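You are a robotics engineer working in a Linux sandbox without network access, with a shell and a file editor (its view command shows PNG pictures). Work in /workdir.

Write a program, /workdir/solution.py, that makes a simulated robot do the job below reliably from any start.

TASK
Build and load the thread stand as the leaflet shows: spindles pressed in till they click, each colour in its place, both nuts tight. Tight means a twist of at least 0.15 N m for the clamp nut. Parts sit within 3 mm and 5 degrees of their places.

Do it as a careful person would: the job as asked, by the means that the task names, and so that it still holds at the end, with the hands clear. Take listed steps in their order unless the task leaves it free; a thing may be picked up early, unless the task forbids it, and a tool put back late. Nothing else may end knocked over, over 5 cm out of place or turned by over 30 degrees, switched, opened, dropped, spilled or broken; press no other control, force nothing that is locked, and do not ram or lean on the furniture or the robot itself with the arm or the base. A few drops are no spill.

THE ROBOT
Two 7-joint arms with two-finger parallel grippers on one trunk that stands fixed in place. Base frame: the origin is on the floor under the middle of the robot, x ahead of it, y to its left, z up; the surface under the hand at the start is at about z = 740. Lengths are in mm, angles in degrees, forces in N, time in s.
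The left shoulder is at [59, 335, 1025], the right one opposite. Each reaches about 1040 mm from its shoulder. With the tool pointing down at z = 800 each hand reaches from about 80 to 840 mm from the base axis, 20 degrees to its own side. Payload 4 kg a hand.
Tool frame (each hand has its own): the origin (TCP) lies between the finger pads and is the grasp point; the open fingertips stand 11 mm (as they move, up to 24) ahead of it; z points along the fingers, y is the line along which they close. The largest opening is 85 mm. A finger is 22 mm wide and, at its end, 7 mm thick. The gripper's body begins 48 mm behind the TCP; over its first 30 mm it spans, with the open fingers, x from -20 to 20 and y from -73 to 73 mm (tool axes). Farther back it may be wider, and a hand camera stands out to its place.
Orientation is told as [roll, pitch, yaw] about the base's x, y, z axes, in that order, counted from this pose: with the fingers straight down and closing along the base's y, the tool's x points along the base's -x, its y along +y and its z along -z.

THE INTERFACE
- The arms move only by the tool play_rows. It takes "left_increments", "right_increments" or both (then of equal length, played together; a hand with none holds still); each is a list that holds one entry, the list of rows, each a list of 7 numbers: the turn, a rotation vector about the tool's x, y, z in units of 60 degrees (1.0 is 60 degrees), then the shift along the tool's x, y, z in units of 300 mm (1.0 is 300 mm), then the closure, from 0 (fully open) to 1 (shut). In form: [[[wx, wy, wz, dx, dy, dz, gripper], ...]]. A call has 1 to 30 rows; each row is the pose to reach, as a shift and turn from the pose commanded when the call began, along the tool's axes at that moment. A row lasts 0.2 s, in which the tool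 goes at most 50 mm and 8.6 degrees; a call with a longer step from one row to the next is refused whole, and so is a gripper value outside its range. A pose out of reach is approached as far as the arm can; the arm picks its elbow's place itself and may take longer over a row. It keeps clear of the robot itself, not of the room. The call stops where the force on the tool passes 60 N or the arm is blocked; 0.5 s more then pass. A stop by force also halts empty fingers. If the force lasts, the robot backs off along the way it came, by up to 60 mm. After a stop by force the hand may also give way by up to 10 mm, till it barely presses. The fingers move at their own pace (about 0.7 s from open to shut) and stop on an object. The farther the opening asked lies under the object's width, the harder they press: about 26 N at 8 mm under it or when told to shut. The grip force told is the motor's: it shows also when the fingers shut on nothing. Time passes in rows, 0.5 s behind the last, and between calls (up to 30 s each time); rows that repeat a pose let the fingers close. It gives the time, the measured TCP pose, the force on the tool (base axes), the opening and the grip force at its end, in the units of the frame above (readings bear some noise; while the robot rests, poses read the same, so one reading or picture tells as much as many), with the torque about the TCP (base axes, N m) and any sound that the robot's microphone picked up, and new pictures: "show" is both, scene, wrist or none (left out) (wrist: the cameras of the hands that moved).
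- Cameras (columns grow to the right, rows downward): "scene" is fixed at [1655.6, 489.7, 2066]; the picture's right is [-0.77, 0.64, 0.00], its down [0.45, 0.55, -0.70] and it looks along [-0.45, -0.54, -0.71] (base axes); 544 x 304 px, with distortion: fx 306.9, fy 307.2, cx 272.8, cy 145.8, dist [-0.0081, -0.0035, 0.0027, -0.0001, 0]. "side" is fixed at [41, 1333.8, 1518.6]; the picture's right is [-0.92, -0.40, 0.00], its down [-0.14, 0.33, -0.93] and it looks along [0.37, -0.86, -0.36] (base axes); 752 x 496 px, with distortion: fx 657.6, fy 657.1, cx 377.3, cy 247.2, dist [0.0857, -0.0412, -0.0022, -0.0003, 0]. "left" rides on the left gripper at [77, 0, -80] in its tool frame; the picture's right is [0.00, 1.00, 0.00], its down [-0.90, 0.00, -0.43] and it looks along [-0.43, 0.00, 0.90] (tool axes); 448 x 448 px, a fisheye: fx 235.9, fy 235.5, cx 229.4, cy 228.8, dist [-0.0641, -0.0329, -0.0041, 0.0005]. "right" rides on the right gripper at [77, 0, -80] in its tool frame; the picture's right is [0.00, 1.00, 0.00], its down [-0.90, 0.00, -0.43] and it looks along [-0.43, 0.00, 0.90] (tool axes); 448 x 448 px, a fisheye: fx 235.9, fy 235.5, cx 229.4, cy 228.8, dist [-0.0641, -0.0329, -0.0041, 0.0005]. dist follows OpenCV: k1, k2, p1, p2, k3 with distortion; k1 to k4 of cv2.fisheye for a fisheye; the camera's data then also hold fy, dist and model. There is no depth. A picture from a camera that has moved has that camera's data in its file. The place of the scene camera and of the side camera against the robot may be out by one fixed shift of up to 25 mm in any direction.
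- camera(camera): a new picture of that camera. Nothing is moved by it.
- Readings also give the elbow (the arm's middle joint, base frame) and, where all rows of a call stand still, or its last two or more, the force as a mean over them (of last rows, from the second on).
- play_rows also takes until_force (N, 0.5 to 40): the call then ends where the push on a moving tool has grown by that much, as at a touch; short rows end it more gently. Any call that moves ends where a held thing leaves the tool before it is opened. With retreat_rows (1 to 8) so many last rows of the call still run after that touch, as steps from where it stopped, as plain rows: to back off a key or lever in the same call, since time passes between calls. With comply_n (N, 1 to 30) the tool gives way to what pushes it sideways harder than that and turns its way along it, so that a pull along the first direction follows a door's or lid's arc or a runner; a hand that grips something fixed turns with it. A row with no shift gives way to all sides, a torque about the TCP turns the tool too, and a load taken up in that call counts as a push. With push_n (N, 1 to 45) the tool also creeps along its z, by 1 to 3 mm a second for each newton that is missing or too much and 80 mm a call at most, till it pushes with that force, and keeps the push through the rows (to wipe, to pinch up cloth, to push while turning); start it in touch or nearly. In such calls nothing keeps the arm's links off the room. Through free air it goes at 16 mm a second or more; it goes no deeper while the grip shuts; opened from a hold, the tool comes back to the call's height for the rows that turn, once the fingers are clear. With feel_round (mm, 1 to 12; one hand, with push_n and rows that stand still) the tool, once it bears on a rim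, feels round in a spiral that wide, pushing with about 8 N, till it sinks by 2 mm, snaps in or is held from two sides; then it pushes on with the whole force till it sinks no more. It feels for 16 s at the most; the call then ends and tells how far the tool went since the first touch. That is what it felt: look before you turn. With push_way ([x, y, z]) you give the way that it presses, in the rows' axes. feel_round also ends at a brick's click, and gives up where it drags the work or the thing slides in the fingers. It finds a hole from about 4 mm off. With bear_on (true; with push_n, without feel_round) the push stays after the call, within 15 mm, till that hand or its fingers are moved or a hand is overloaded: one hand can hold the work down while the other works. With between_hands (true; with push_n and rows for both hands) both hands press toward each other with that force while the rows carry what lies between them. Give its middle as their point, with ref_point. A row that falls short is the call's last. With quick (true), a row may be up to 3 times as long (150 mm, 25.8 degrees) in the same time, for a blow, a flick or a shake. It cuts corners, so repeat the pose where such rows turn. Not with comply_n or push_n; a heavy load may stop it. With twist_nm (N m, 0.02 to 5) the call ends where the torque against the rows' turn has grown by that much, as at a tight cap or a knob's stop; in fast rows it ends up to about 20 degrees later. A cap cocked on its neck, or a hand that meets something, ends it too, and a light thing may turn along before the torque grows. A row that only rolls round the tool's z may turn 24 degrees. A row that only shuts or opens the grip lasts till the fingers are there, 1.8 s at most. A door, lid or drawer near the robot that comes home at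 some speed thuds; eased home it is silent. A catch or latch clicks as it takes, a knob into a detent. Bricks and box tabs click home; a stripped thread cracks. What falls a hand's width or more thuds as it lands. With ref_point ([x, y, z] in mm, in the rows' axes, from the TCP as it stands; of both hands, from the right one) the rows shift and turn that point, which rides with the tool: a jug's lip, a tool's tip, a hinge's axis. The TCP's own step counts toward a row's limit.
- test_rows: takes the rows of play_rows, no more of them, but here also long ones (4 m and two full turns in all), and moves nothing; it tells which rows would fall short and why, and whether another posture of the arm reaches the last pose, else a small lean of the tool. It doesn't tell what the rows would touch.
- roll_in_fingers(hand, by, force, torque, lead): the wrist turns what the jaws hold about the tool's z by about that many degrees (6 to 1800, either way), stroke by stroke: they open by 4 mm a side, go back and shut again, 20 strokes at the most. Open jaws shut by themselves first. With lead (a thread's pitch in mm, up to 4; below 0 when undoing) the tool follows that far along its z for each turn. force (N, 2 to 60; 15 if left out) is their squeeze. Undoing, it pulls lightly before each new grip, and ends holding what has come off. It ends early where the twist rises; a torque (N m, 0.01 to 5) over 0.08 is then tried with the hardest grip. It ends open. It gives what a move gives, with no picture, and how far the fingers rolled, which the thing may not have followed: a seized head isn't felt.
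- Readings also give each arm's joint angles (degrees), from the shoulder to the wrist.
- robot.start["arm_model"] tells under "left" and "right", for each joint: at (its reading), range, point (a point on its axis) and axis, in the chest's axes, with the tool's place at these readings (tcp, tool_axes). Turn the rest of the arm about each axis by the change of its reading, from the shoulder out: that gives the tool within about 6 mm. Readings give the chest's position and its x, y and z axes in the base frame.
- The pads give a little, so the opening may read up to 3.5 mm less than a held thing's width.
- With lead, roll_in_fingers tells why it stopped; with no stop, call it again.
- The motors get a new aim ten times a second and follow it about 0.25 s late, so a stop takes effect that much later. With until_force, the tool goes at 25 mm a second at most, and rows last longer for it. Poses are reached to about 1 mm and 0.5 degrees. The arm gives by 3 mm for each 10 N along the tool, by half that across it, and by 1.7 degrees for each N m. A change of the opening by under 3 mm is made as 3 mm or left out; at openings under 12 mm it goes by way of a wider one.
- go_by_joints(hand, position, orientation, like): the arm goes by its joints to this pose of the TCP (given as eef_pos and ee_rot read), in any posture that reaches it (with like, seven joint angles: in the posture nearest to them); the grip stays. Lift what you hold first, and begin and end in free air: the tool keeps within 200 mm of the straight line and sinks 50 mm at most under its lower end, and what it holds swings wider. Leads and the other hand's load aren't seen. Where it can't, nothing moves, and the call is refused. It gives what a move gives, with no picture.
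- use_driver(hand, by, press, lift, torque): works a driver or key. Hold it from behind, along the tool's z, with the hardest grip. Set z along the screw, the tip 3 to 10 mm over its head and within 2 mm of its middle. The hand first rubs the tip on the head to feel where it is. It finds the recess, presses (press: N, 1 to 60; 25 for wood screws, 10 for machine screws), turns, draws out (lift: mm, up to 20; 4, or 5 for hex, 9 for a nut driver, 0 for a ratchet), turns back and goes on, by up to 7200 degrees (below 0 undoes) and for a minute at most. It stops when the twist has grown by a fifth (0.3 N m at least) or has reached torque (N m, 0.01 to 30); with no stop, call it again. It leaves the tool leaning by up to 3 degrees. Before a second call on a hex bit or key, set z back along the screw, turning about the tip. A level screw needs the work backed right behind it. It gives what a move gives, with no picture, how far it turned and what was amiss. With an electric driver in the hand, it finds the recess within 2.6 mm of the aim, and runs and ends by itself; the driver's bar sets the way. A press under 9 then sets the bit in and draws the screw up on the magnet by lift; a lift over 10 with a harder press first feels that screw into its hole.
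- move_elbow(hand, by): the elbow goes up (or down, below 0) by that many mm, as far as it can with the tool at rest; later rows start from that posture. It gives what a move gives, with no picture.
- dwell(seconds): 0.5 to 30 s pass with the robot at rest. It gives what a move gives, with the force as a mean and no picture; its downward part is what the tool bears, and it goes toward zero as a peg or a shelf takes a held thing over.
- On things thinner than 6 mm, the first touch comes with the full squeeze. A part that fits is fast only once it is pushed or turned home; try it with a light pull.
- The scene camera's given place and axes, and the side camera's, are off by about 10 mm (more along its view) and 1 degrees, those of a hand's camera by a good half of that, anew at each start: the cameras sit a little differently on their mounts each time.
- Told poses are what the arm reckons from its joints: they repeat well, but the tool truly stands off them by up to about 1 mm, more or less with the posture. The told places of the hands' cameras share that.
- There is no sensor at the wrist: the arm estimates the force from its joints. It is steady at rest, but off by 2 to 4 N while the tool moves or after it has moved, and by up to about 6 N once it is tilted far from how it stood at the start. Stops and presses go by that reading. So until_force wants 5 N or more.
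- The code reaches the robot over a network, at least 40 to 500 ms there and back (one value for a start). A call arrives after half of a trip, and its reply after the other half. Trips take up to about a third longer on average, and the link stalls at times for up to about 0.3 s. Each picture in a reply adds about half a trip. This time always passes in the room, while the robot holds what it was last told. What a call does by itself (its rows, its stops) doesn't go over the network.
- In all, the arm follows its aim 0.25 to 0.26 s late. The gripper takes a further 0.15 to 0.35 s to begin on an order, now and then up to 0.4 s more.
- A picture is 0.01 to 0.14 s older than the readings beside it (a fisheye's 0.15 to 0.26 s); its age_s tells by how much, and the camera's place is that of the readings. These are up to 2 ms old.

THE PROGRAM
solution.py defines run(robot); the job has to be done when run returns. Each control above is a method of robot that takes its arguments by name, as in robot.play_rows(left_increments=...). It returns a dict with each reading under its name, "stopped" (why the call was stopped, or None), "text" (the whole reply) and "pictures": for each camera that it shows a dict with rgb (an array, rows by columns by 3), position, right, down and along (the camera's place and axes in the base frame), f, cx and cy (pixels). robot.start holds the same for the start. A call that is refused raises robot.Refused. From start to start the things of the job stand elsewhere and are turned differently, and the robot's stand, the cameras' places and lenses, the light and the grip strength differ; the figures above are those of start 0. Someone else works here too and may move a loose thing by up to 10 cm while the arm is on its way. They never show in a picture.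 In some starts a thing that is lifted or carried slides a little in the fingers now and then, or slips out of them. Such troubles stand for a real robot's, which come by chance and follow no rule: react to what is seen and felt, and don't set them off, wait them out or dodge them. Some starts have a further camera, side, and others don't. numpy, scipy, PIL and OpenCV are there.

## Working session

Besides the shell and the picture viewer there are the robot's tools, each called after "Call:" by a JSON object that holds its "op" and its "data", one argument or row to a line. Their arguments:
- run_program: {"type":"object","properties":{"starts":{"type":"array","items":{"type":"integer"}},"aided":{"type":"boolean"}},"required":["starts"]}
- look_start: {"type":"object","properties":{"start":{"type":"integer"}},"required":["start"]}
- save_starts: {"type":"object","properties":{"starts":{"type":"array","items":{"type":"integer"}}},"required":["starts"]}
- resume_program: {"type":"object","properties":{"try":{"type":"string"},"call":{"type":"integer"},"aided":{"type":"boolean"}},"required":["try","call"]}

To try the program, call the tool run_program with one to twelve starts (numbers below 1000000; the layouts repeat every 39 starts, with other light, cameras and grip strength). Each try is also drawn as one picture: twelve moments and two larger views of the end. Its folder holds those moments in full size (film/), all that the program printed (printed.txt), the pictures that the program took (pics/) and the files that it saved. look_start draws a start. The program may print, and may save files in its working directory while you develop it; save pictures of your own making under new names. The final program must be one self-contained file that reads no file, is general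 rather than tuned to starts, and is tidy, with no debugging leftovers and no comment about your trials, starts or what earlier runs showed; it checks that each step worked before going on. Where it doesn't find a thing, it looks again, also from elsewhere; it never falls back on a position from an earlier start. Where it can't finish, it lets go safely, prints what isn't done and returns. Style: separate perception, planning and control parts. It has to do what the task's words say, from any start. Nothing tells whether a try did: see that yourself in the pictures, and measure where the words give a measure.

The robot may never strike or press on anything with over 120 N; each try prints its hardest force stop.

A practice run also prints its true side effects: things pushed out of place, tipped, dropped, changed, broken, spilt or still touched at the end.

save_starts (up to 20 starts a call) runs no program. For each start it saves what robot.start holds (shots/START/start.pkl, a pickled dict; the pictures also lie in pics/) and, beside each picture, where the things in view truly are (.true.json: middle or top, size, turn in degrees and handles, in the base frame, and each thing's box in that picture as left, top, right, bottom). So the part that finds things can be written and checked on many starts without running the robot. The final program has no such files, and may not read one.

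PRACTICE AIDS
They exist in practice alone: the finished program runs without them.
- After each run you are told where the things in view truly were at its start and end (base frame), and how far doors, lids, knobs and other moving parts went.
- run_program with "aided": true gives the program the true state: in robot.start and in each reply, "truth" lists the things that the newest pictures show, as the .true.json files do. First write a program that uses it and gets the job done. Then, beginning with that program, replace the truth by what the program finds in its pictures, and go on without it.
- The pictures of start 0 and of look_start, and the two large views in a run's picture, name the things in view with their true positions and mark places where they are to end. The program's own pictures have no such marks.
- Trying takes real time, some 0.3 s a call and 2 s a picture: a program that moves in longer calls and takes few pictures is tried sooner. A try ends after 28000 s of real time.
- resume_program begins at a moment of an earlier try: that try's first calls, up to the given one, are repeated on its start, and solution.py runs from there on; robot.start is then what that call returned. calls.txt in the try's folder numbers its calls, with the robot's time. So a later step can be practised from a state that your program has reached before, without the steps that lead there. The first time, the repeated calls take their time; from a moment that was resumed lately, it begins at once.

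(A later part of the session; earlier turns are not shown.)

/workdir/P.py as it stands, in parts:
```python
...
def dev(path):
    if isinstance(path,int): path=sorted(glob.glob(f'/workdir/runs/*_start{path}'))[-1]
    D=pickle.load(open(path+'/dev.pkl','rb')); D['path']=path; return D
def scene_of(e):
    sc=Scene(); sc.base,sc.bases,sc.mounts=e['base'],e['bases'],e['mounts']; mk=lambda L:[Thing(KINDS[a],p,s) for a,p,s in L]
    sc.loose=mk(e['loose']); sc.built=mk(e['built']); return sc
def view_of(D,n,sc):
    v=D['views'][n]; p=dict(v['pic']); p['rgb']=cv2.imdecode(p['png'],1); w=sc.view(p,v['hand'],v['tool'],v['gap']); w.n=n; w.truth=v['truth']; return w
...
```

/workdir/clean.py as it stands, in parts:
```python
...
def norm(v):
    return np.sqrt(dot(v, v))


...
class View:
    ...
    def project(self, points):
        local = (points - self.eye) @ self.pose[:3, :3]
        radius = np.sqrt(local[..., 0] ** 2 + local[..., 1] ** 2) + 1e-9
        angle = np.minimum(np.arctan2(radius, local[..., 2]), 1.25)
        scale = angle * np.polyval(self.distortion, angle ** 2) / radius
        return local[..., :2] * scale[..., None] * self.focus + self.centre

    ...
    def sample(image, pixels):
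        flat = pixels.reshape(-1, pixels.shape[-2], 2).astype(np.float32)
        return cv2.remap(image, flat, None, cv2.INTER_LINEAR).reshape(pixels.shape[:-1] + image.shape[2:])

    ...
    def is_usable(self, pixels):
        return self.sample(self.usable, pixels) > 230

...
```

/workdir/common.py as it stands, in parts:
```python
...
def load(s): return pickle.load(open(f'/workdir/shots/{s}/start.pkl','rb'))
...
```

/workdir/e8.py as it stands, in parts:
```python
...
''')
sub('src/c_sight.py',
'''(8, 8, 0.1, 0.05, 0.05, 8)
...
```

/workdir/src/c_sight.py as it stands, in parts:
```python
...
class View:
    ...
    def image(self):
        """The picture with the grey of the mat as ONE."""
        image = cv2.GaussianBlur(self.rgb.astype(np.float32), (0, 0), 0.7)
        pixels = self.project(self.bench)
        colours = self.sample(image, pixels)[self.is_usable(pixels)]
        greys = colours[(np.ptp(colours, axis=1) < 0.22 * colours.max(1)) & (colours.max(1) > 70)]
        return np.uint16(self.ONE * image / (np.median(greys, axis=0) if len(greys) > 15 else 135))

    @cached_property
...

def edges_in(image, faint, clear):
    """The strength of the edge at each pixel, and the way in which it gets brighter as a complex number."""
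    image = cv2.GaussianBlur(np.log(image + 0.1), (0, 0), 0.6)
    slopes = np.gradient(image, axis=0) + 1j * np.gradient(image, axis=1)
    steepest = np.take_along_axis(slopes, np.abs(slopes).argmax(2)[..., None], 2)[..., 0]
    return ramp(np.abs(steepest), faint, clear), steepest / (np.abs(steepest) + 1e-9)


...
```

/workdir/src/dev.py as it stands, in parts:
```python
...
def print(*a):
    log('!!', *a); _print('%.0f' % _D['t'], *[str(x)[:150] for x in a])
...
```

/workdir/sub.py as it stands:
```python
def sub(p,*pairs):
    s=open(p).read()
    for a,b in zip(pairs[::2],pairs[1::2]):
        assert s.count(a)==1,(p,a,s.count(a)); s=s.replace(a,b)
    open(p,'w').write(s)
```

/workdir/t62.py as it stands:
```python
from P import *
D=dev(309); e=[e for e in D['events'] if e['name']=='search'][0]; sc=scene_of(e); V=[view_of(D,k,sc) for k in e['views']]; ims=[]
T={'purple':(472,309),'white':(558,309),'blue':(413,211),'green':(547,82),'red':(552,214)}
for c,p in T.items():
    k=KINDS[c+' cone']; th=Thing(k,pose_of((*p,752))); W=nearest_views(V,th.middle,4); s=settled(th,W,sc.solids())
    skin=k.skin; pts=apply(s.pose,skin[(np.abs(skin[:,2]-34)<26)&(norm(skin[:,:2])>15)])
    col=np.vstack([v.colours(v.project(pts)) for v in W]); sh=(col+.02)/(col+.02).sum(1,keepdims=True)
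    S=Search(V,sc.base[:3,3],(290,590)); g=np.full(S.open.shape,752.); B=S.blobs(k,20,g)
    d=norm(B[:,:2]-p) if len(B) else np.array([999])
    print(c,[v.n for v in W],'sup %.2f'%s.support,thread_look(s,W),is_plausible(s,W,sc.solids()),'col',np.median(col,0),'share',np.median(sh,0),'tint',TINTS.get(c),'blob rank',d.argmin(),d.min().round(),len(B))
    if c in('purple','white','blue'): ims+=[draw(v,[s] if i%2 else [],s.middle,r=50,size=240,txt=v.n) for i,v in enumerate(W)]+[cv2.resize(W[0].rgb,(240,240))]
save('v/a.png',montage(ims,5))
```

```bash
cd /workdir && cat src/g_job.py
```

```text
class Lookout:
    """Moves the hands' cameras about, one arm at a time, and hands their pictures to the scene."""
    OVERVIEWS = ((520, 0), (560, -220), (560, 220), (700, 0), (400, 0))
    # Ever closer sweeps: the spots to look at, from the base and mirrored, and from how far.
    SWEEPS = ((((130, 200), (130, 400), (-20, 460), (-170, 400), (-20, 300), (-170, 180)), 310),
              (((-225, 60), (-225, 190), (-225, 320), (-225, 450), (-90, 450), (50, 450), (190, 450)), 190),
              (grid((-200, -60, 80, 200), (70, 210, 350, 490)), 220))
    BASE_VIEWS = ((280, 0, 0, 15), (210, 0.25, -0.55, 60), (220, 0, 0.45, 120), (160, 0, 0, 180))
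    PARTS = (*sorted(CONES, key=lambda kind: kind.look == "pale"), SPINDLE, NUT, BOBBIN, POST, BAR)
    TABLE_HALF, NEAR_HALF = (290, 590), (190, 190)

    def __init__(self, robot):
        self.robot, self.scene = robot, Scene()
        self.arms = {hand: Arm(robot, hand) for hand in HANDS}
        self.out = list(HANDS)      # the hands that are over the table

    def airspace(self):
        """The terrain, filled up to where things may reach that the scene does not know."""
        return Terrain(self.scene.solids(), floor=POST_TOP if self.scene.lacking(POST) else LOOSE_TOP)

    def park(self, hand):
        arm = self.arms[hand]
        arm.opening = FULL_GAP
        arm.travel(arm.model.upright(330, 480, 1100), hand_shape(FULL_GAP), self.airspace())
        self.out.remove(hand)

    def use(self, hand):
        """The arm of a hand, once the other is out of its way."""
        for other in set(self.out) - {hand}:
            self.park(other)
        self.out = [hand]
        return self.arms[hand]

    def picture(self, arm):
        picture = self.robot.camera(camera=arm.hand)["pictures"][arm.hand]
        return self.scene.view(picture, arm.hand, arm.measured, arm.gap)

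    def look(self, hand, target, distance, **wishes):
        """A list with a view of the target, which is empty if the camera cannot get there."""
        arm, airspace = self.use(hand), self.airspace()
        pose = viewpoint(arm.model, arm.joints, np.asarray(target, float), distance, airspace, **wishes)
        if pose is None:
            return []
        try:
            arm.opening = FULL_GAP
            arm.travel(pose, hand_shape(FULL_GAP), airspace)
        except Setback:
            return []
        return [self.picture(arm)]

    def sweep(self, spots, distance):
        """Views of the spots, given from the base and mirrored, each side by the hand that belongs to it."""
        views = []
        for hand in sorted(HANDS, key=lambda hand: hand not in self.out):
            side = self.arms[hand].model.side
            for x, y in spots:
                target = (self.scene.base[0, 3] + x, self.scene.base[1, 3] + side * y, MAT_TOP)
                views += self.look(hand, target, distance, yaws=side * np.arange(60, 200, 15))
        return views

    def look_around(self, point, distance, reach=0):
        """Views from three sides of a point, and of so much more around it."""
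        hand = self.out[0]
        if self.arms[hand].model.side * point[1] < -150:
            hand = HANDS[1 - HANDS.index(hand)]
        sides = [direction(azimuth) for azimuth in (180, 60, -60)]
        return sum((self.look(hand, point + reach * side, distance, sight=-UP - 0.35 * side) for side in sides), [])

    def survey(self):
        """Finds the base and the parts, and how each camera is mounted."""
        for x, y in self.OVERVIEWS:
            views = self.look("right", (x, y, MAT_TOP), 380)
            if views and self.scene.find_base(views):
                break
        else:
            raise LookupError("the base is not to be seen")
        views = self.sweep(*self.SWEEPS[0])
        for hand in HANDS:
            views += self._calibrate(hand, views)
        shunned = self.scene.placed([UNDER_BAR])
        self._search(views, self.scene.base[:3, 3], self.TABLE_HALF, shunned)
        self.search_table(self.SWEEPS[1:], views, shunned)

    def _calibrate(self, hand, earlier):
        model, middle, views = self.arms[hand].model, self.scene.base[:3, 3], []
        outward = unit((middle - model.shoulder) * (1, 1, 0))
        for farther in (0, 30, 60):
            for distance, ahead, aside, yaw in self.BASE_VIEWS:
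                sight = ahead * outward + aside * model.side * cross(UP, outward) - UP
                views += self.look(hand, middle, distance + farther, sight=sight,
                                   yaws=model.side * (yaw + np.array([-15, 0, 15])))
            if self.scene.calibrate(hand, earlier + views):
                return views
        raise LookupError(f"the {hand} camera does not make out the base's holes")

    def check_base(self):
        """Looks whether the mat is still where it was."""
        views = self.look_around(self.scene.base[:3, 3], 300)
        if views:
            self.scene.follow_base(views)

    def _search(self, views, centre, half, shunned=()):
        """Finds what is lacking within an area, and goes for a closer look at whatever is not plain."""
        for _ in range(3):
            found = self.scene.find_parts(views, self.PARTS, centre, half, shunned)
            mistaken = [thing for thing in found if not (is_plain(thing) or self._inspect(thing))]
            shunned = [*shunned, *(solid for thing in mistaken for solid in thing.solids)]
            if not mistaken:
                return

    def _inspect(self, thing):
        """Finds a thing anew from close by. Returns whether it is likely to be there."""
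        views = self.look_around(thing.middle, max(180, thing.kind.size))
        if len(views) < 2:
            return True
        thing.support /= 2
        self.scene.doubt(thing)
        found = self.scene.find_parts(views, [thing.kind], thing.middle, np.full(2, thing.kind.size / 2 + 25))
        for doubtful in (thing for thing in found if thing.support < LIKELY):
            self.scene.doubt(doubtful)
        return any(thing in self.scene.loose for thing in found)

    def search_table(self, sweeps=SWEEPS, views=(), shunned=()):
        """Looks over the table, ever more closely, till no part is lacking."""
        for spots, distance in sweeps:
            if any(map(self.scene.lacking, self.PARTS)):
                views = [*views, *self.sweep(spots, distance)]
                self._search(views, self.scene.base[:3, 3], self.TABLE_HALF, shunned)
        self.scene.make_do()

    def search_near(self, point):
        """Looks near a point for what is lacking, and whether the parts there have been disturbed."""
        point = np.r_[point[:2], MAT_TOP]
        views = self.look_around(point, 250, reach=45)
        for thing in [thing for thing in self.scene.loose if norm((thing.middle - point)[:2]) < 130]:
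            showing = nearest_views(views, thing.middle, 3)
            if showing and not any(self.scene.recheck(thing, view) for view in showing):
                self.scene.loose.remove(thing)
        if len(views) > 1:
            self._search(views, point, self.NEAR_HALF)

    def shows_in_place(self, thing):
        views = self.look_around(thing.middle, 200)
        return bool(views) and self.scene.shows_in_place(thing, views)


class Job:
    """Takes the leaflet's steps in their order, each until it has worked."""
    MOVES, CLICK_FORCES = 14, (25.0, 36.0)
    THREAD_LEAD, TIGHT, ROLLS = 0.8, 0.3, 6

    def __init__(self, robot):
        self.lookout = Lookout(robot)
        self.scene, self.arms = self.lookout.scene, self.lookout.arms
        self.tactics = Tactics(self.scene, [arm.model for arm in self.arms.values()])
        self.steps = list(STEPS)
        self.setbacks = 0       # how many the present step has had
        self.carried = None     # the move whose thing is in the fingers
        self.astray = None      # where a thing was last known that is no longer there

    def run(self):
        self.lookout.survey()
        while self.steps:
            self.take(self.steps[0])
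            self.steps.pop(0)

    def finish(self):
        """Sets down what a hand still holds and takes the hands clear."""
        for attempt in range(4):
            try:
                if attempt > 1 and self.carried:
                    self.let_go(self.carried)
                self.empty_hand()
                for hand in list(self.lookout.out):
                    self.lookout.park(hand)
                return
            except Setback as setback:
                print(f"While clearing the hands: {setback}")

    def take(self, step):
        self.setbacks, self.tactics.failed = 0, []
        for _ in range(self.MOVES):
            move = None
            try:
                self.empty_hand()
                self.retrieve(step)
                move = self.plan(step)
                self.pick(move)
                if move.rest is None:
                    return self.fit(move)
                self.set_down(move)
            except Setback as setback:
                print(f"Setback with {step.name}: {setback}")
                self.setbacks += 1
                self.tactics.failed += [move] if move else []
        raise LookupError(f"no way has been found to fit {step.name}")

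    def lose(self, thing):
        self.scene.lose(thing)
        self.astray = thing.middle

    def empty_hand(self):
        """After a setback: sets what is in the fingers down on a free spot, if it can still be carried there."""
        if self.carried:
            move, arm = self.carried, self.arms[self.carried.hand]
            if arm.holds(move.grip.width) or arm.is_loaded and move.thing.kind.is_long:
                self.set_down(self.tactics.way_to_drop_off(move))
            else:
                self.let_go(move)

    def let_go(self, move):
        """Lowers what the fingers may still pinch onto whatever is under it, and notes where it has left them."""
        arm = self.arms[move.hand]
        if arm.is_loaded and not arm.is_borne:
            arm.feel_toward(shifted(arm.pose, (TABLE - arm.pose[2, 3]) * UP), force=7.0, pace=3.0)
        self.astray = arm.pose[:3, 3]
        self.withdraw(move, move.start)

    def retrieve(self, step):
        """Looks for a thing that has gone astray: near by, in its own place, and then all over the table."""
        if self.setbacks % 4 == 3:
            self.lookout.check_base()
        if self.astray is not None:
            self.lookout.search_near(self.astray)
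            in_place = Thing(step.kind, shifted(self.scene.base @ step.place, step.kind.proud * UP))
            is_near, self.astray = norm((self.astray - in_place.middle)[:2]) < 60, None
            if is_near and self.scene.lacking(step.kind) and self.lookout.shows_in_place(in_place):
                self.scene.loose.append(in_place)
            self.lookout.search_table()
        if not self.scene.candidates(step.kind):
            self.lookout.search_table()
        if not self.scene.candidates(step.kind):
            raise LookupError(f"{step.name} is not to be found")

    def plan(self, step):
        things = self.scene.candidates(step.kind)
        move = self.tactics.next_move(things, self.scene.base @ step.place, self.lookout.out[0])
        if move is None:
            self.lose(max(things, key=self.scene.is_on_base))
            raise Setback("there is no way to grip it as it was seen")
        return move

    def pick(self, move):
        """Has a last look at the thing from above it, and grips it."""
        arm, thing, tool = self.lookout.use(move.hand), move.thing, move.start.pose @ move.hold
        arm.opening = FULL_GAP
        hover = hover_over(arm.model, tool, Terrain(self.scene.solids()))
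        arm.travel(hover, hand_shape(FULL_GAP), self.lookout.airspace(), then=[backed_off(tool), tool])
        if not self.scene.recheck(thing, self.lookout.picture(arm)):
            self.lose(thing)
            raise Setback("it is not where it was seen")
        if not move.adapt(Terrain(self.scene.solids(thing))):
            raise Setback("it lies otherwise than it seemed")
        tool = move.start.pose @ move.hold
        arm.set_gap(move.start.opening)
        arm.move(shifted(backed_off(tool), 20 * UP), backed_off(tool))
        arm.feel_toward(tool)
        if arm.miss(tool) < 3.5:
            arm.set_gap(0)
        if not arm.holds(move.grip.width):
            self.lose(thing)
            self.withdraw(move, move.start)
            raise Setback("the fingers did not get hold of it")
        move.close_at(arm.measured)
        self.scene.loose.remove(thing)
        self.carried = move

    def withdraw(self, move, stop):
        """Lets go, draws the fingers off and opens them wide. Returns the view from there."""
        arm = self.arms[move.hand]
        tool, self.carried = arm.pose, None
        arm.set_gap(min(max(stop.opening, arm.gap + 6 * arm.is_loaded), FULL_GAP))
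        arm.move(backed_off(tool), hover_over(arm.model, tool, Terrain(self.scene.solids())), pace=18)
        arm.set_gap(FULL_GAP)
        return self.lookout.picture(arm)

    def carry(self, move):
        """Carries the thing over the move's end and looks how it is held. Returns whether that is about as it was."""
        arm, terrain, tool = self.arms[move.hand], Terrain(self.scene.solids()), move.end.pose @ move.hold
        rise = move.rise(arm.model, terrain)
        arm.travel(shifted(tool, rise), move.shape, terrain, then=[tool, hover_over(arm.model, tool, terrain)])
        arm.check_load()
        hold = hold_in(self.lookout.picture(arm), move.thing.kind, move.hold)
        if hold is not None and move.thing.kind is BAR:     # no other part shows its lean as well as it is known
            move.hold = hold
            arm.move(shifted(move.end.pose @ hold, rise))
        return arm.holds(move.grip.width) and (hold is not None or move.thing.kind.look == "dark")

    def lower(self, move):
        arm = self.arms[move.hand]
        arm.feel_toward(shifted(move.end.pose @ move.hold, -6 * UP))
        arm.check_load()

    def height(self, move):
        """How far the thing in the fingers stands above the move's end."""
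        return (self.arms[move.hand].measured @ inverse(move.hold) - move.end.pose)[2, 3]

    def set_down(self, move):
        self.carry(move)
        self.lower(move)
        thing = Thing(move.thing.kind, move.rest)
        self.scene.loose.append(thing)
        if not self.scene.recheck(thing, self.withdraw(move, move.end)):
            self.lose(thing)

    def fit(self, move):
        """Lowers the thing into its place, makes it fast and sees that it is there."""
        arm, kind = self.arms[move.hand], move.thing.kind
        move.end.pose = self.scene.bases[move.hand] @ inverse(self.scene.base) @ move.end.pose
        if not self.carry(move) and self.setbacks < 4:
            raise Setback("it has slid in the fingers")
        arm.clicked = False
        self.lower(move)
        if self.height(move) > kind.caught:
            arm.feel_round()
        height = self.height(move)
        if kind is SPINDLE and height < kind.caught:
            self.click_in(move)
        if not (arm.clicked if kind is SPINDLE else arm.is_loaded and height < kind.caught):
            raise Setback("it does not go home")
        if kind is NUT:
            self.tighten(move)
        thing = Thing(kind, move.end.pose)
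        self.scene.built.append(thing)
        view = self.withdraw(move, move.end)
        if kind not in (SPINDLE, NUT):
            self.confirm(thing, view, felt_home=height < 3.5)

    def click_in(self, move):
        """Presses a spindle in till it clicks. If it does not, it is set upright and pressed harder."""
        arm = self.arms[move.hand]
        for force in self.CLICK_FORCES:
            if not arm.clicked:
                arm.feel_toward(shifted(arm.pose, -24 * UP), force, pace=1.5)
            if not arm.clicked:
                arm.move(pose_of((arm.pose @ inverse(move.hold))[:3, 3], move.end.pose[:3, :3]) @ move.hold)

    def tighten(self, move):
        """Screws a nut down till the twist tells that it is tight. The hand follows it down its thread."""
        arm = self.arms[move.hand]
        start, height, sunk = arm.pose[:3, 3], self.height(move), 0.0
        for _ in range(self.ROLLS):
            sunk += arm.roll(1800, lead=self.THREAD_LEAD, torque=self.TIGHT) / 360 * self.THREAD_LEAD
            if "twist" in (arm.reply["stopped"] or "") and height - sunk < 4:
                return
            arm.move(pose_of(start - min(sunk, NUT.proud) * UP, arm.pose[:3, :3]))
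        raise Setback("it does not get tight")

    def confirm(self, thing, view, felt_home):
        """Sees that a part that is not fastened has stayed in its place. One that felt home must show elsewhere."""
        if self.scene.shows_in_place(thing, [view]) or self.lookout.shows_in_place(thing):
            return
        self.scene.built.remove(thing)
        lacking = self.scene.lacking(thing.kind)
        self.lookout.search_near(thing.middle)
        if not felt_home or self.scene.lacking(thing.kind) < lacking:
            self.astray = thing.middle
            raise Setback("it does not show in its place")
        self.scene.built.append(thing)


def run(robot):
    job = Job(robot)
    try:
        job.run()
    except (Setback, LookupError) as trouble:
        print(f"Stopped: {trouble}. Not done: {', '.join(step.name for step in job.steps)}.")
    job.finish()
```

```bash
cd /workdir && export OMP_NUM_THREADS=1 && cat > t63.py <<'EOF'
# bench colours of all recorded views -> tmp/bench.pkl
from P import *
out={}
for path in sorted(glob.glob('runs/02[0-6]_*/dev.pkl'))+sorted(glob.glob('runs/01[0-9]_*/dev.pkl')):
    path=path[:-8]
    try:
        D=dev(path); es=[e for e in D['events'] if e['name']=='search']
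        if not es: continue
        sc=scene_of(es[0])
    except Exception as ex:
        print(path,ex); continue
    L=[]
    for n in range(0,len(D['views'])):
        if n>24 and n%3: continue
        v=view_of(D,n,sc); image=cv2.GaussianBlur(v.rgb.astype(np.float32),(0,0),0.7); px=v.project(v.bench)
        L.append((n,v.hand,v.sample(image,px)[v.is_usable(px)].astype(np.float16)))
    out[path]=L
pickle.dump(out,open('tmp/bench.pkl','wb')); print(len(out))
EOF
time timeout 500 python3 t63.py
```

```text
84
real	2m13.917s
user	2m8.841s
sys	0m3.751s
```

```bash
cd /workdir && export OMP_NUM_THREADS=1 && cat > t64.py <<'EOF'
import pickle,numpy as np
np.set_printoptions(precision=2,suppress=True,linewidth=200)
B=pickle.load(open('tmp/bench.pkl','rb'))
def old(c):
    g=c[(np.ptp(c,axis=1)<0.22*c.max(1))&(c.max(1)>70)]
    return (np.median(g,0) if len(g)>15 else np.full(3,135.)),len(g)
rows=[]
for p,L in B.items():
    for h in ('left','right'):
        C=[c.astype(np.float32) for n,hh,c in L if hh==h and len(c)]
        if not C: continue
        M=np.array([np.median(c,0) for c in C]); m=np.median(M,0)
        O=np.array([old(c)[0] for c in C]); fr=np.array([old(c)[1]/len(c) for c in C])
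        rows.append((np.ptp(m)/m.max(),p[5:],h,m,np.median(O,0),np.median(fr),fr.min()))
rows.sort(key=lambda r:-r[0])
for r in rows[:22]+rows[-4:]: print('%.2f'%r[0],r[1],r[2],r[3],r[4],'%.2f %.2f'%r[5:])
print(np.percentile([r[0] for r in rows],[10,50,90,99]))
print(np.percentile([r[3].max() for r in rows],[0,10,50,90,100]))
EOF
python3 t64.py
```

```text
0.22 026_start309 left [126.41 112.03  98.88] [135. 135. 135.] 0.03 0.00
0.18 020_start63 left [133.5  123.19 109.66] [137.03 123.31 110.91] 0.77 0.44
0.17 021_start69 right [155.5  148.25 128.88] [152.88 143.56 132.19] 0.59 0.41
0.15 015_start17 right [156.25 147.62 132.19] [155.88 143.12 132.88] 0.58 0.48
0.15 026_start300 left [135.75 129.69 115.53] [139.56 128.91 117.56] 0.69 0.47
0.14 022_start60 left [149.12 140.62 127.88] [156.88 142.12 130.75] 0.82 0.52
0.14 020_start66 right [149.  148.5 128. ] [145.25 142.44 129.38] 0.60 0.36
0.14 017_start104 right [134.84 129.5  116.06] [134.62 124.58 119.06] 0.54 0.29
0.14 016_start56 right [172.5  163.47 148.84] [172.41 160.69 150.84] 0.63 0.49
0.13 016_start75 left [124.36 116.92 107.78] [129.62 116.12 107.  ] 0.85 0.49
0.13 015_start13 right [186.38 180.88 161.75] [181.75 171.06 158.44] 0.60 0.46
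0.13 026_start301 left [172.97 164.75 150.19] [173.62 165.66 151.53] 0.80 0.56
0.13 020_start54 right [145.44 139.62 126.31] [144.   136.12 126.94] 0.56 0.42
0.13 020_start63 right [145.75 141.5  126.94] [146.75 137.25 130.38] 0.58 0.31
0.13 016_start58 left [144.75 139.78 126.08] [150.31 138.56 127.56] 0.73 0.48
0.13 016_start62 left [143.56 134.   125.41] [146.28 134.53 126.77] 0.88 0.49
0.13 014_start3 right [137.75 134.38 120.47] [140.56 132.5  122.88] 0.59 0.30
0.12 015_start2 right [189.25 180.75 165.62] [186.12 171.88 162.38] 0.63 0.44
0.12 014_start5 right [143.69 137.62 125.88] [147.12 133.88 127.  ] 0.56 0.45
0.12 020_start46 right [189.22 183.62 165.81] [189.25 178.34 166.88] 0.62 0.43
0.12 016_start58 right [142.75 143.56 125.91] [144.   137.81 129.31] 0.60 0.34
0.12 026_start303 right [185.94 183.72 163.34] [188.59 176.97 162.12] 0.61 0.35
0.02 016_start59 left [134.   131.12 134.12] [137.94 131.56 134.81] 0.86 0.48
0.02 016_start68 left [132.25 131.25 129.88] [140.5  132.06 131.12] 0.77 0.51
0.01 016_start52 right [162.62 163.62 161.56] [162.56 162.25 163.81] 0.65 0.30
0.01 021_start42 left [146.31 146.12 145.5 ] [150.   145.38 146.12] 0.70 0.47
[0.05 0.08 0.13 0.17]
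[ 98.66 127.85 144.75 172.64 203.41]
```

```bash
cd /workdir && export OMP_NUM_THREADS=1 && cat > t65.py <<'EOF'
import pickle,numpy as np
np.set_printoptions(precision=2,suppress=True,linewidth=200)
B=pickle.load(open('tmp/bench.pkl','rb'))
for p,h in (('runs/026_start309','left'),('runs/026_start309','right'),('runs/021_start69','right'),('runs/016_start52','right'),('runs/016_start59','left'),('runs/020_start63','left')):
    C=np.vstack([c.astype(np.float32) for n,hh,c in B[p] if hh==h and len(c)]); C=C[C.max(1)>70]
    t=np.ptp(C,axis=1)/C.max(1)
    print(p,h,(np.histogram(t,np.arange(0,0.64,0.04))[0]*100/len(t)).round().astype(int))
def old(c):
    g=c[(np.ptp(c,axis=1)<0.22*c.max(1))&(c.max(1)>70)]
    return np.median(g,0) if len(g)>15 else np.full(3,135.)
def new(c,limits=(0.32,0.2)):
    grey=np.full(3,135.); c=c[c.max(1)>70]
    for lim in limits:
        r=c/grey; g=c[np.ptp(r,axis=1)<lim*r.max(1)]
        grey=np.median(g,0) if len(g)>15 else grey
    return grey
for limits in ((0.3,),(0.3,0.2),(0.3,0.15),(0.35,0.2),(0.35,0.2,0.15),(0.3,0.2,0.15)):
    dd=[];sp=[];spo=[]
    for p,L in B.items():
        for h in ('left','right'):
            C=[c.astype(np.float32) for n,hh,c in L if hh==h and len(c)]
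            O=np.array([old(c) for c in C]);N=np.array([new(c,limits) for c in C])
            ch=lambda A:A/A.sum(1,keepdims=True)
            if '309' not in p:
                dd+=list(np.abs(N/O-1).max(1)); spo+=list(np.linalg.norm(ch(O)-np.median(ch(O),0),axis=1))
            sp+=list(np.linalg.norm(ch(N)-np.median(ch(N),0),axis=1))
    print(limits,'change',np.percentile(dd,[50,90,99,100])*100,'chroma scatter new',np.percentile(sp,[50,90,99,99.9,100])*100,'old',np.percentile(spo,[50,90,99,99.9,100])*100)
EOF
python3 t65.py
```

```text
runs/026_start309 left [ 0  0  0  1  2 35 43  2  2  2  2  3  3  2  1]
runs/026_start309 right [ 0  1 21 33  5  2  2  2  2  2  4  7  9  5  2]
runs/021_start69 right [ 0  1  3 40 11  4  2  2  3  5  6  7  7  4  2]
runs/016_start52 right [54  4  2  1  2  3  4  5  5  5  4  4  3  3  1]
runs/016_start59 left [10 62  2  2  1  1  1  1  2  2  2  3  3  3  2]
runs/020_start63 left [ 0  0  1  2 50 21  3  2  2  2  2  4  4  4  2]
(0.3,) change [ 0.55  1.95  5.28 18.8 ] chroma scatter new [0.21 0.62 2.06 3.7  6.57] old [0.16 0.43 1.17 2.8  3.35]
(0.3, 0.2) change [ 0.26  1.2   3.38 21.13] chroma scatter new [0.16 0.43 1.61 3.42 6.67] old [0.16 0.43 1.17 2.8  3.35]
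(0.3, 0.15) change [ 0.33  1.36  3.8  43.53] chroma scatter new [0.15 0.39 1.41 3.23 7.57] old [0.16 0.43 1.17 2.8  3.35]
(0.35, 0.2) change [ 0.25  1.15  3.74 42.08] chroma scatter new [0.16 0.44 2.01 3.66 9.54] old [0.16 0.43 1.17 2.8  3.35]
(0.35, 0.2, 0.15) change [ 0.34  1.43  4.47 45.09] chroma scatter new [ 0.15  0.38  1.43  3.52 11.22] old [0.16 0.43 1.17 2.8  3.35]
(0.3, 0.2, 0.15) change [ 0.34  1.44  4.4  42.49] chroma scatter new [0.15 0.38 1.4  3.24 7.49] old [0.16 0.43 1.17 2.8  3.35]
```

```bash
cd /workdir && export OMP_NUM_THREADS=1 && cat > t66.py <<'EOF'
import pickle,numpy as np
np.set_printoptions(precision=2,suppress=True,linewidth=200)
B=pickle.load(open('tmp/bench.pkl','rb'))
def old(c):
    g=c[(np.ptp(c,axis=1)<0.22*c.max(1))&(c.max(1)>70)]
    return np.median(g,0) if len(g)>15 else np.full(3,135.)
def new(c,q,add):
    c=c[c.max(1)>70]
    if len(c)<=15: return np.full(3,135.)
    t=np.ptp(c,axis=1)/c.max(1)
    g=c[t<np.clip(np.percentile(t,q)+add,0.22,0.36)]
    return np.median(g,0) if len(g)>15 else np.full(3,135.)
ch=lambda A:A/A.sum(1,keepdims=True)
for gain in ((1,1,1),(1.04,1,0.96),(1.08,1,0.92),(0.9,1,1.1)):
 for q,add in ((0,-1),(20,0.05),(20,0.07)):
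    dd=[];sp=[];fb=0;n_=0
    for p,L in B.items():
        for h in ('left','right'):
            C=[c.astype(np.float32) for n,hh,c in L if hh==h and len(c)]
            O=np.array([new(c,20,0.05) for c in C]);N=np.array([new(c*gain,q,add) for c in C])/gain
            dd+=list(np.abs(N/O-1).max(1))
            sp+=list(np.linalg.norm(ch(N)-np.median(ch(O),0),axis=1))
    print(gain,q,add,'change',np.percentile(dd,[50,90,99,100])*100,'chroma scatter',np.percentile(sp,[50,90,99,99.9,100])*100)
for p,h in (('runs/026_start309','left'),):
    for n,hh,c in B[p][:40]:
        if hh==h: print(n,len(c),new(c.astype(np.float32),20,0.05),new(c.astype(np.float32),20,0.07))
EOF
python3 t66.py
```

```text
(1, 1, 1) 0 -1 change [ 0.    0.   15.7  52.38] chroma scatter [0.17 0.45 5.06 6.6  9.1 ]
(1, 1, 1) 20 0.05 change [0. 0. 0. 0.] chroma scatter [0.17 0.43 1.2  3.08 6.58]
(1, 1, 1) 20 0.07 change [0.   0.   0.29 7.56] chroma scatter [0.17 0.43 1.21 3.08 6.58]
(1.04, 1, 0.96) 0 -1 change [ 0.48  2.77 30.95 58.73] chroma scatter [ 0.17  0.54  8.45  8.73 10.21]
(1.04, 1, 0.96) 20 0.05 change [ 0.38  1.54  4.17 13.71] chroma scatter [0.17 0.49 1.74 4.93 8.45]
(1.04, 1, 0.96) 20 0.07 change [ 0.35  1.42  4.17 13.71] chroma scatter [0.17 0.53 1.97 4.97 8.45]
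(1.08, 1, 0.92) 0 -1 change [ 6.91 32.53 52.41 75.65] chroma scatter [ 0.66  7.2  10.33 10.33 11.14]
(1.08, 1, 0.92) 20 0.05 change [ 0.73  2.77  8.7  53.54] chroma scatter [ 0.21  0.88  4.37  7.81 10.57]
(1.08, 1, 0.92) 20 0.07 change [ 0.68  2.74  8.7  50.19] chroma scatter [ 0.23  0.98  4.27  7.85 10.33]
(0.9, 1, 1.1) 0 -1 change [ 0.66  2.78  8.53 32.85] chroma scatter [0.2  0.54 1.77 3.21 4.14]
(0.9, 1, 1.1) 20 0.05 change [ 0.66  2.76  8.31 32.85] chroma scatter [0.2  0.54 1.77 3.21 4.14]
(0.9, 1, 1.1) 20 0.07 change [ 0.67  2.78  8.37 32.85] chroma scatter [0.2  0.55 1.77 3.22 4.55]
7 264 [134.88 115.5  101.19] [134.88 115.5  101.19]
8 185 [144.88 123.56 108.84] [144.88 123.56 108.84]
9 109 [132.06 112.12  99.03] [132.   112.06  99.  ]
10 157 [124.06 105.66  92.94] [124.06 105.66  92.94]
11 234 [126.31 107.81  94.94] [126.25 107.78  94.94]
12 356 [117.94 101.22  89.19] [117.5  100.56  88.88]
13 420 [129.5  111.69  98.56] [129.   111.78  98.59]
14 449 [134.75 118.53 105.28] [134.5  118.47 105.09]
15 416 [136.69 119.78 105.16] [136.19 120.34 105.16]
16 440 [126.62 110.94  97.44] [126.75 111.25  97.5 ]
36 121 [116.66  99.44  88.59] [116.88  99.5   88.62]
39 59 [136.81 116.59 102.62] [136.81 116.59 102.62]
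42 219 [120.69 102.59  90.31] [120.62 102.44  90.31]
45 326 [126.19 107.5   94.12] [126.16 107.47  94.06]
48 41 [120.03 101.88  90.03] [120.06 101.94  90.44]
51 209 [126.41 108.03  95.19] [126.38 107.88  95.12]
54 181 [118.41 101.88  89.44] [118.41 101.88  89.44]
```

```bash
cd /workdir && export OMP_NUM_THREADS=1 && python3 - <<'EOF'
from sub import sub
sub('src/c_sight.py','''        """The picture with the grey of the mat as ONE."""
        image = cv2.GaussianBlur(self.rgb.astype(np.float32), (0, 0), 0.7)
        pixels = self.project(self.bench)
        colours = self.sample(image, pixels)[self.is_usable(pixels)]
        greys = colours[(np.ptp(colours, axis=1) < 0.22 * colours.max(1)) & (colours.max(1) > 70)]
        return np.uint16(self.ONE * image / (np.median(greys, axis=0) if len(greys) > 15 else 135))
''','''        """The picture with the grey of the mat as ONE."""
        image = cv2.GaussianBlur(self.rgb.astype(np.float32), (0, 0), 0.7)
        pixels = self.project(self.bench)
        return np.uint16(self.ONE * image / grey_among(self.sample(image, pixels)[self.is_usable(pixels)]))
''','''def edges_in(image, faint, clear):''','''def grey_among(colours):
    """How the mat's grey shows in a picture, by the least tinted of these colours; the camera may tint them all."""
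    colours = colours[colours.max(1) > 70]
    tinges = np.ptp(colours, axis=1) / colours.max(1)
    greys = colours[tinges < np.clip(np.percentile(np.r_[tinges, 0], 20) + 0.05, 0.22, 0.36)]
    return np.median(greys, axis=0) if len(greys) > 15 else 135


def edges_in(image, faint, clear):''')
EOF
grep -n "def grey_among" -B3 -A9 src/c_sight.py; timeout 200 python3 t62.py; cat t36.py; cat t38.py
```

```text
93-        return edges[..., 0] * (y ** 2 - x ** 2) - edges[..., 1] * 2 * x * y
94-
95-
96:def grey_among(colours):
97-    """How the mat's grey shows in a picture, by the least tinted of these colours; the camera may tint them all."""
98-    colours = colours[colours.max(1) > 70]
99-    tinges = np.ptp(colours, axis=1) / colours.max(1)
100-    greys = colours[tinges < np.clip(np.percentile(np.r_[tinges, 0], 20) + 0.05, 0.22, 0.36)]
101-    return np.median(greys, axis=0) if len(greys) > 15 else 135
102-
103-
104-def edges_in(image, faint, clear):
105-    """The strength of the edge at each pixel, and the way in which it gets brighter as a complex number."""
purple [10, 9, 11, 12] sup 0.84 purple True col [0.97 0.79 1.04] share [0.34 0.29 0.37] tint (0.34, 0.24, 0.42) blob rank 0 1.0 20
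white [9, 10, 11, 8] sup 0.94 pale True col [1.44 1.36 1.27] share [0.34 0.34 0.32] tint None blob rank 0 2.0 20
blue [10, 12, 11, 9] sup 0.82 blue True col [0.79 0.82 1.09] share [0.3  0.31 0.39] tint (0.23, 0.29, 0.48) blob rank 0 2.0 20
green [14, 20, 16, 11] sup 0.71 green True col [0.71 0.92 0.69] share [0.31 0.39 0.3 ] tint (0.27, 0.46, 0.27) blob rank 0 1.0 20
red [11, 9, 10, 7] sup 0.82 red True col [1.2  0.76 0.74] share [0.43 0.29 0.28] tint (0.55, 0.23, 0.22) blob rank 0 1.0 20
from P import *
# t36.py start:firstview ... : replays a search and tells about each guess
import builtins
_l=likeliest; ims=[]
def likeliest(things,views,others):
    for g in things:
        t=settled(g,views,others); print('   guess',g.middle.round(),round(g.tilt),round(g.support,2),'->',t.middle.round(1),round(t.tilt),round(t.support,2),is_plausible(t,views,others))
        ims.extend(draw(v,[t],r=35,size=200,txt='%d %.2f'%(v.n,t.support)) for v in (views*3)[:3])
    if not things: print('   no guess')
    return _l(things,views,others)
import P; P.likeliest=likeliest
_b=Search.blobs
def blobs(self,*a): r=_b(self,*a); print('blobs',r[:,:2].round().tolist()); return r
Search.blobs=blobs
for a in sys.argv[1:]:
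    s,n=map(int,a.split(':')); D=dev(s); e=[e for e in D['events'] if e['name']=='search' and e['views'][0]==n][0]
    sc=scene_of(e); V=[view_of(D,k,sc) for k in e['views']]
    print(a,[(t.middle.round(1),round(t.tilt),round(t.support,2)) for t in sc.find_parts(V,[KINDS[k] for k in e['kinds']],e['centre'],e['half'])])
if ims: save('v/a.png',montage(ims[:24],6))
from P import *
# t38.py kinds runs... : replays searches for some kinds; tells what is not plain or is lacking
kinds=[KINDS[k] for k in sys.argv[1].split(',')]
for path in sys.argv[2:]:
    try: D=dev(path)
    except Exception: continue
    done=0
    for e in D['events']:
        if e['name']!='search': continue
        sc=scene_of(e); ks=[k for k in kinds if k.name in e['kinds'] and sc.lacking(k)]
        if not ks or len(e['views'])>25 or len(e['views'])>10 and done: continue
        V=[view_of(D,k,sc) for k in e['views']]; done|=len(V)>10; t0=time.time(); n=sum(sc.lacking(k) for k in ks)
        if len(V)>10:
            nx=[q for q in D['events'] if q['t']>e['t']][:1]
            sc.loose+=[t for t in (scene_of(nx[0]).loose if nx else []) if t.kind not in ks and not t.kind.is_long and t.support>.6]
        F=sc.find_parts(V,ks,e['centre'],e['half'],sc.placed([UNDER_BAR]) if len(V)>10 else ())
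        odd=[t for t in F if not is_plain(t)]
        if odd or len(F)<n: print(path[5:].replace('_start',':'),'v',e['views'][0],len(V),'%d/%d'%(len(F),n),' | '.join('%s %s t%.0f az%.0f %.2f'%(t.kind.name,t.middle.round().astype(int).tolist(),t.tilt,angle_about(UP,X,t.pose[:3,2]),t.support) for t in odd),'%.0fs'%(time.time()-t0),flush=True)
```

```bash
cd /workdir && export OMP_NUM_THREADS=1 && python3 - <<'EOF'
from sub import sub
sub('src/c_sight.py','''    colours = colours[colours.max(1) > 70]
    tinges = np.ptp(colours, axis=1) / colours.max(1)
    greys = colours[tinges < np.clip(np.percentile(np.r_[tinges, 0], 20) + 0.05, 0.22, 0.36)]
    return np.median(greys, axis=0) if len(greys) > 15 else 135
''','''    lit = colours[colours.max(1) > 70]
    tinges = np.ptp(lit, axis=1) / lit.max(1)
    cast = np.percentile(tinges, 20) if len(lit) else 0.0
    greys = lit[tinges < np.clip(cast + 0.05, 0.22, 0.36)]
    return np.median(greys, axis=0) if len(greys) > 15 else 135
''')
EOF
(timeout 250 python3 t38.py "red cone,yellow cone,blue cone,green cone,white cone,purple cone,bobbin,spindle,nut" runs/026_start309 runs/020_start63 runs/021_start69 > tmp/r1.txt 2>&1 &) ; cat mk.sh build.sh; timeout 280 ./mk.sh 3 2>&1 | tail -8; cat tmp/r1.txt
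```

```text
#!/bin/bash
# mk.sh seeds... : runs the mock on two processors and sums up
cd /workdir; export OMP_NUM_THREADS=1
echo "$@" | tr ' ' '\n' | xargs -P2 -I{} sh -c 'timeout 900 python3 mock.py {} ${TROUBLE:-0} | tail -1 | tr "\n" " "; echo detours $(grep -c detour tmp/m{}/log.txt); grep -E "!!|MOCK|Error" tmp/m{}/log.txt | cut -c8-90 | sed "s/Setback with//; s/hits.*/hits/" | uniq -c | head -${N:-6}'
#!/bin/bash
# build.sh [dev]: joins the parts into solution.py
cd /workdir/src; cat a_geometry.py b_hand.py b_kit.py c_sight.py c_scene.py d_motion.py d_grasp.py f_arm.py g_job.py > ../clean.py
cp ../clean.py ../solution.py
for x in "$@"; do cat $x.py >> ../solution.py; done
wc -l ../solution.py
3 time 1175 real 145 placed 18 of 18 detours 6
      2 MOCK go_by_joints
026:309 v 1 20 15/15 green cone [547, 83, 786] t0 az-156 0.72 | spindle [630, -397, 778] t39 az3 0.76 12s
026:309 v 21 3 1/1 green cone [546, 81, 786] t0 az-53 0.75 1s
026:309 v 170 3 0/1  2s
026:309 v 181 3 0/2  4s
026:309 v 184 3 0/1  2s
026:309 v 181 3 0/2  4s
026:309 v 213 3 0/1  2s
026:309 v 216 3 0/1  1s
026:309 v 251 3 1/1 white cone [482, -81, 775] t93 az-93 0.49 2s
026:309 v 254 3 1/1 white cone [422, -145, 774] t111 az93 0.48 2s
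026:309 v 257 3 1/1 white cone [482, -154, 776] t92 az-93 0.51 2s
026:309 v 266 3 1/2 white cone [418, -77, 771] t90 az86 0.53 4s
026:309 v 269 3 0/1  2s
026:309 v 266 3 1/2 white cone [418, -77, 771] t90 az86 0.53 4s
026:309 v 284 3 1/1 white cone [482, -149, 776] t94 az-93 0.49 2s
026:309 v 287 3 0/1  2s
026:309 v 304 3 0/1  2s
026:309 v 307 3 1/1 white cone [481, -79, 780] t80 az95 0.50 1s
026:309 v 342 3 1/1 white cone [422, -71, 772] t94 az86 0.48 2s
026:309 v 345 3 1/1 white cone [421, -156, 772] t94 az-86 0.45 2s
026:309 v 348 3 1/1 white cone [420, -77, 774] t90 az86 0.50 2s
026:309 v 353 3 0/2  3s
026:309 v 356 3 1/1 white cone [480, -144, 784] t80 az-95 0.52 2s
026:309 v 353 3 0/2  3s
026:309 v 375 3 0/1  1s
020:63 v 1 20 15/15 red cone [448, 408, 786] t0 az130 0.79 | blue cone [552, 204, 786] t0 az-98 0.78 | green cone [445, 342, 786] t0 az117 0.69 | purple cone [411, 183, 786] t0 az-43 0.64 | spindle [285, -275, 758] t87 az6 0.80 12s
020:63 v 21 3 1/1 red cone [448, 408, 786] t0 az144 0.79 1s
020:63 v 24 3 1/1 blue cone [552, 204, 786] t0 az-1 0.79 1s
020:63 v 27 3 1/1 green cone [445, 343, 786] t0 az80 0.79 1s
020:63 v 30 3 1/1 purple cone [412, 183, 786] t0 az-109 0.79 1s
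020:63 v 33 3 1/1 spindle [285, -275, 759] t85 az7 0.86 0s
020:63 v 72 3 1/1 bobbin [319, 376, 758] t0 az171 0.76 1s
020:63 v 75 3 1/1 bobbin [320, 376, 758] t0 az57 0.80 0s
021:69 v 1 20 15/15 red cone [683, 343, 786] t0 az146 0.78 | blue cone [647, 215, 786] t0 az-131 0.70 | green cone [409, 278, 786] t0 az-167 0.76 | purple cone [582, 264, 786] t0 az-146 0.69 | spindle [416, -266, 764] t106 az46 0.75 | spindle [488, -338, 764] t106 az41 0.72 | spindle [396, -151, 757] t90 az-19 0.70 | spindle [612, -276, 772] t82 az141 0.55 | nut [483, -274, 758] t0 az-146 0.65 13s
021:69 v 21 3 1/1 red cone [682, 343, 786] t0 az-107 0.79 1s
021:69 v 24 3 1/1 blue cone [647, 215, 786] t0 az-66 0.80 1s
021:69 v 27 3 1/1 green cone [409, 278, 786] t0 az-148 0.79 1s
021:69 v 30 3 1/1 purple cone [582, 263, 786] t0 az-153 0.76 1s
021:69 v 39 3 1/1 spindle [396, -151, 759] t90 az-19 0.88 0s
021:69 v 42 3 1/1 spindle [611, -275, 772] t80 az143 0.78 0s
021:69 v 45 3 1/1 nut [483, -274, 758] t0 az173 0.76 0s
```

```bash
cd /workdir && ./build.sh && awk 'length>120' solution.py | wc -l && python3 -c "import ast;ast.parse(open('solution.py').read())" && grep -n "open(\|pickle\|truth" solution.py; cp solution.py keep_clean_027.py
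```

```text
2211 ../solution.py
0
```

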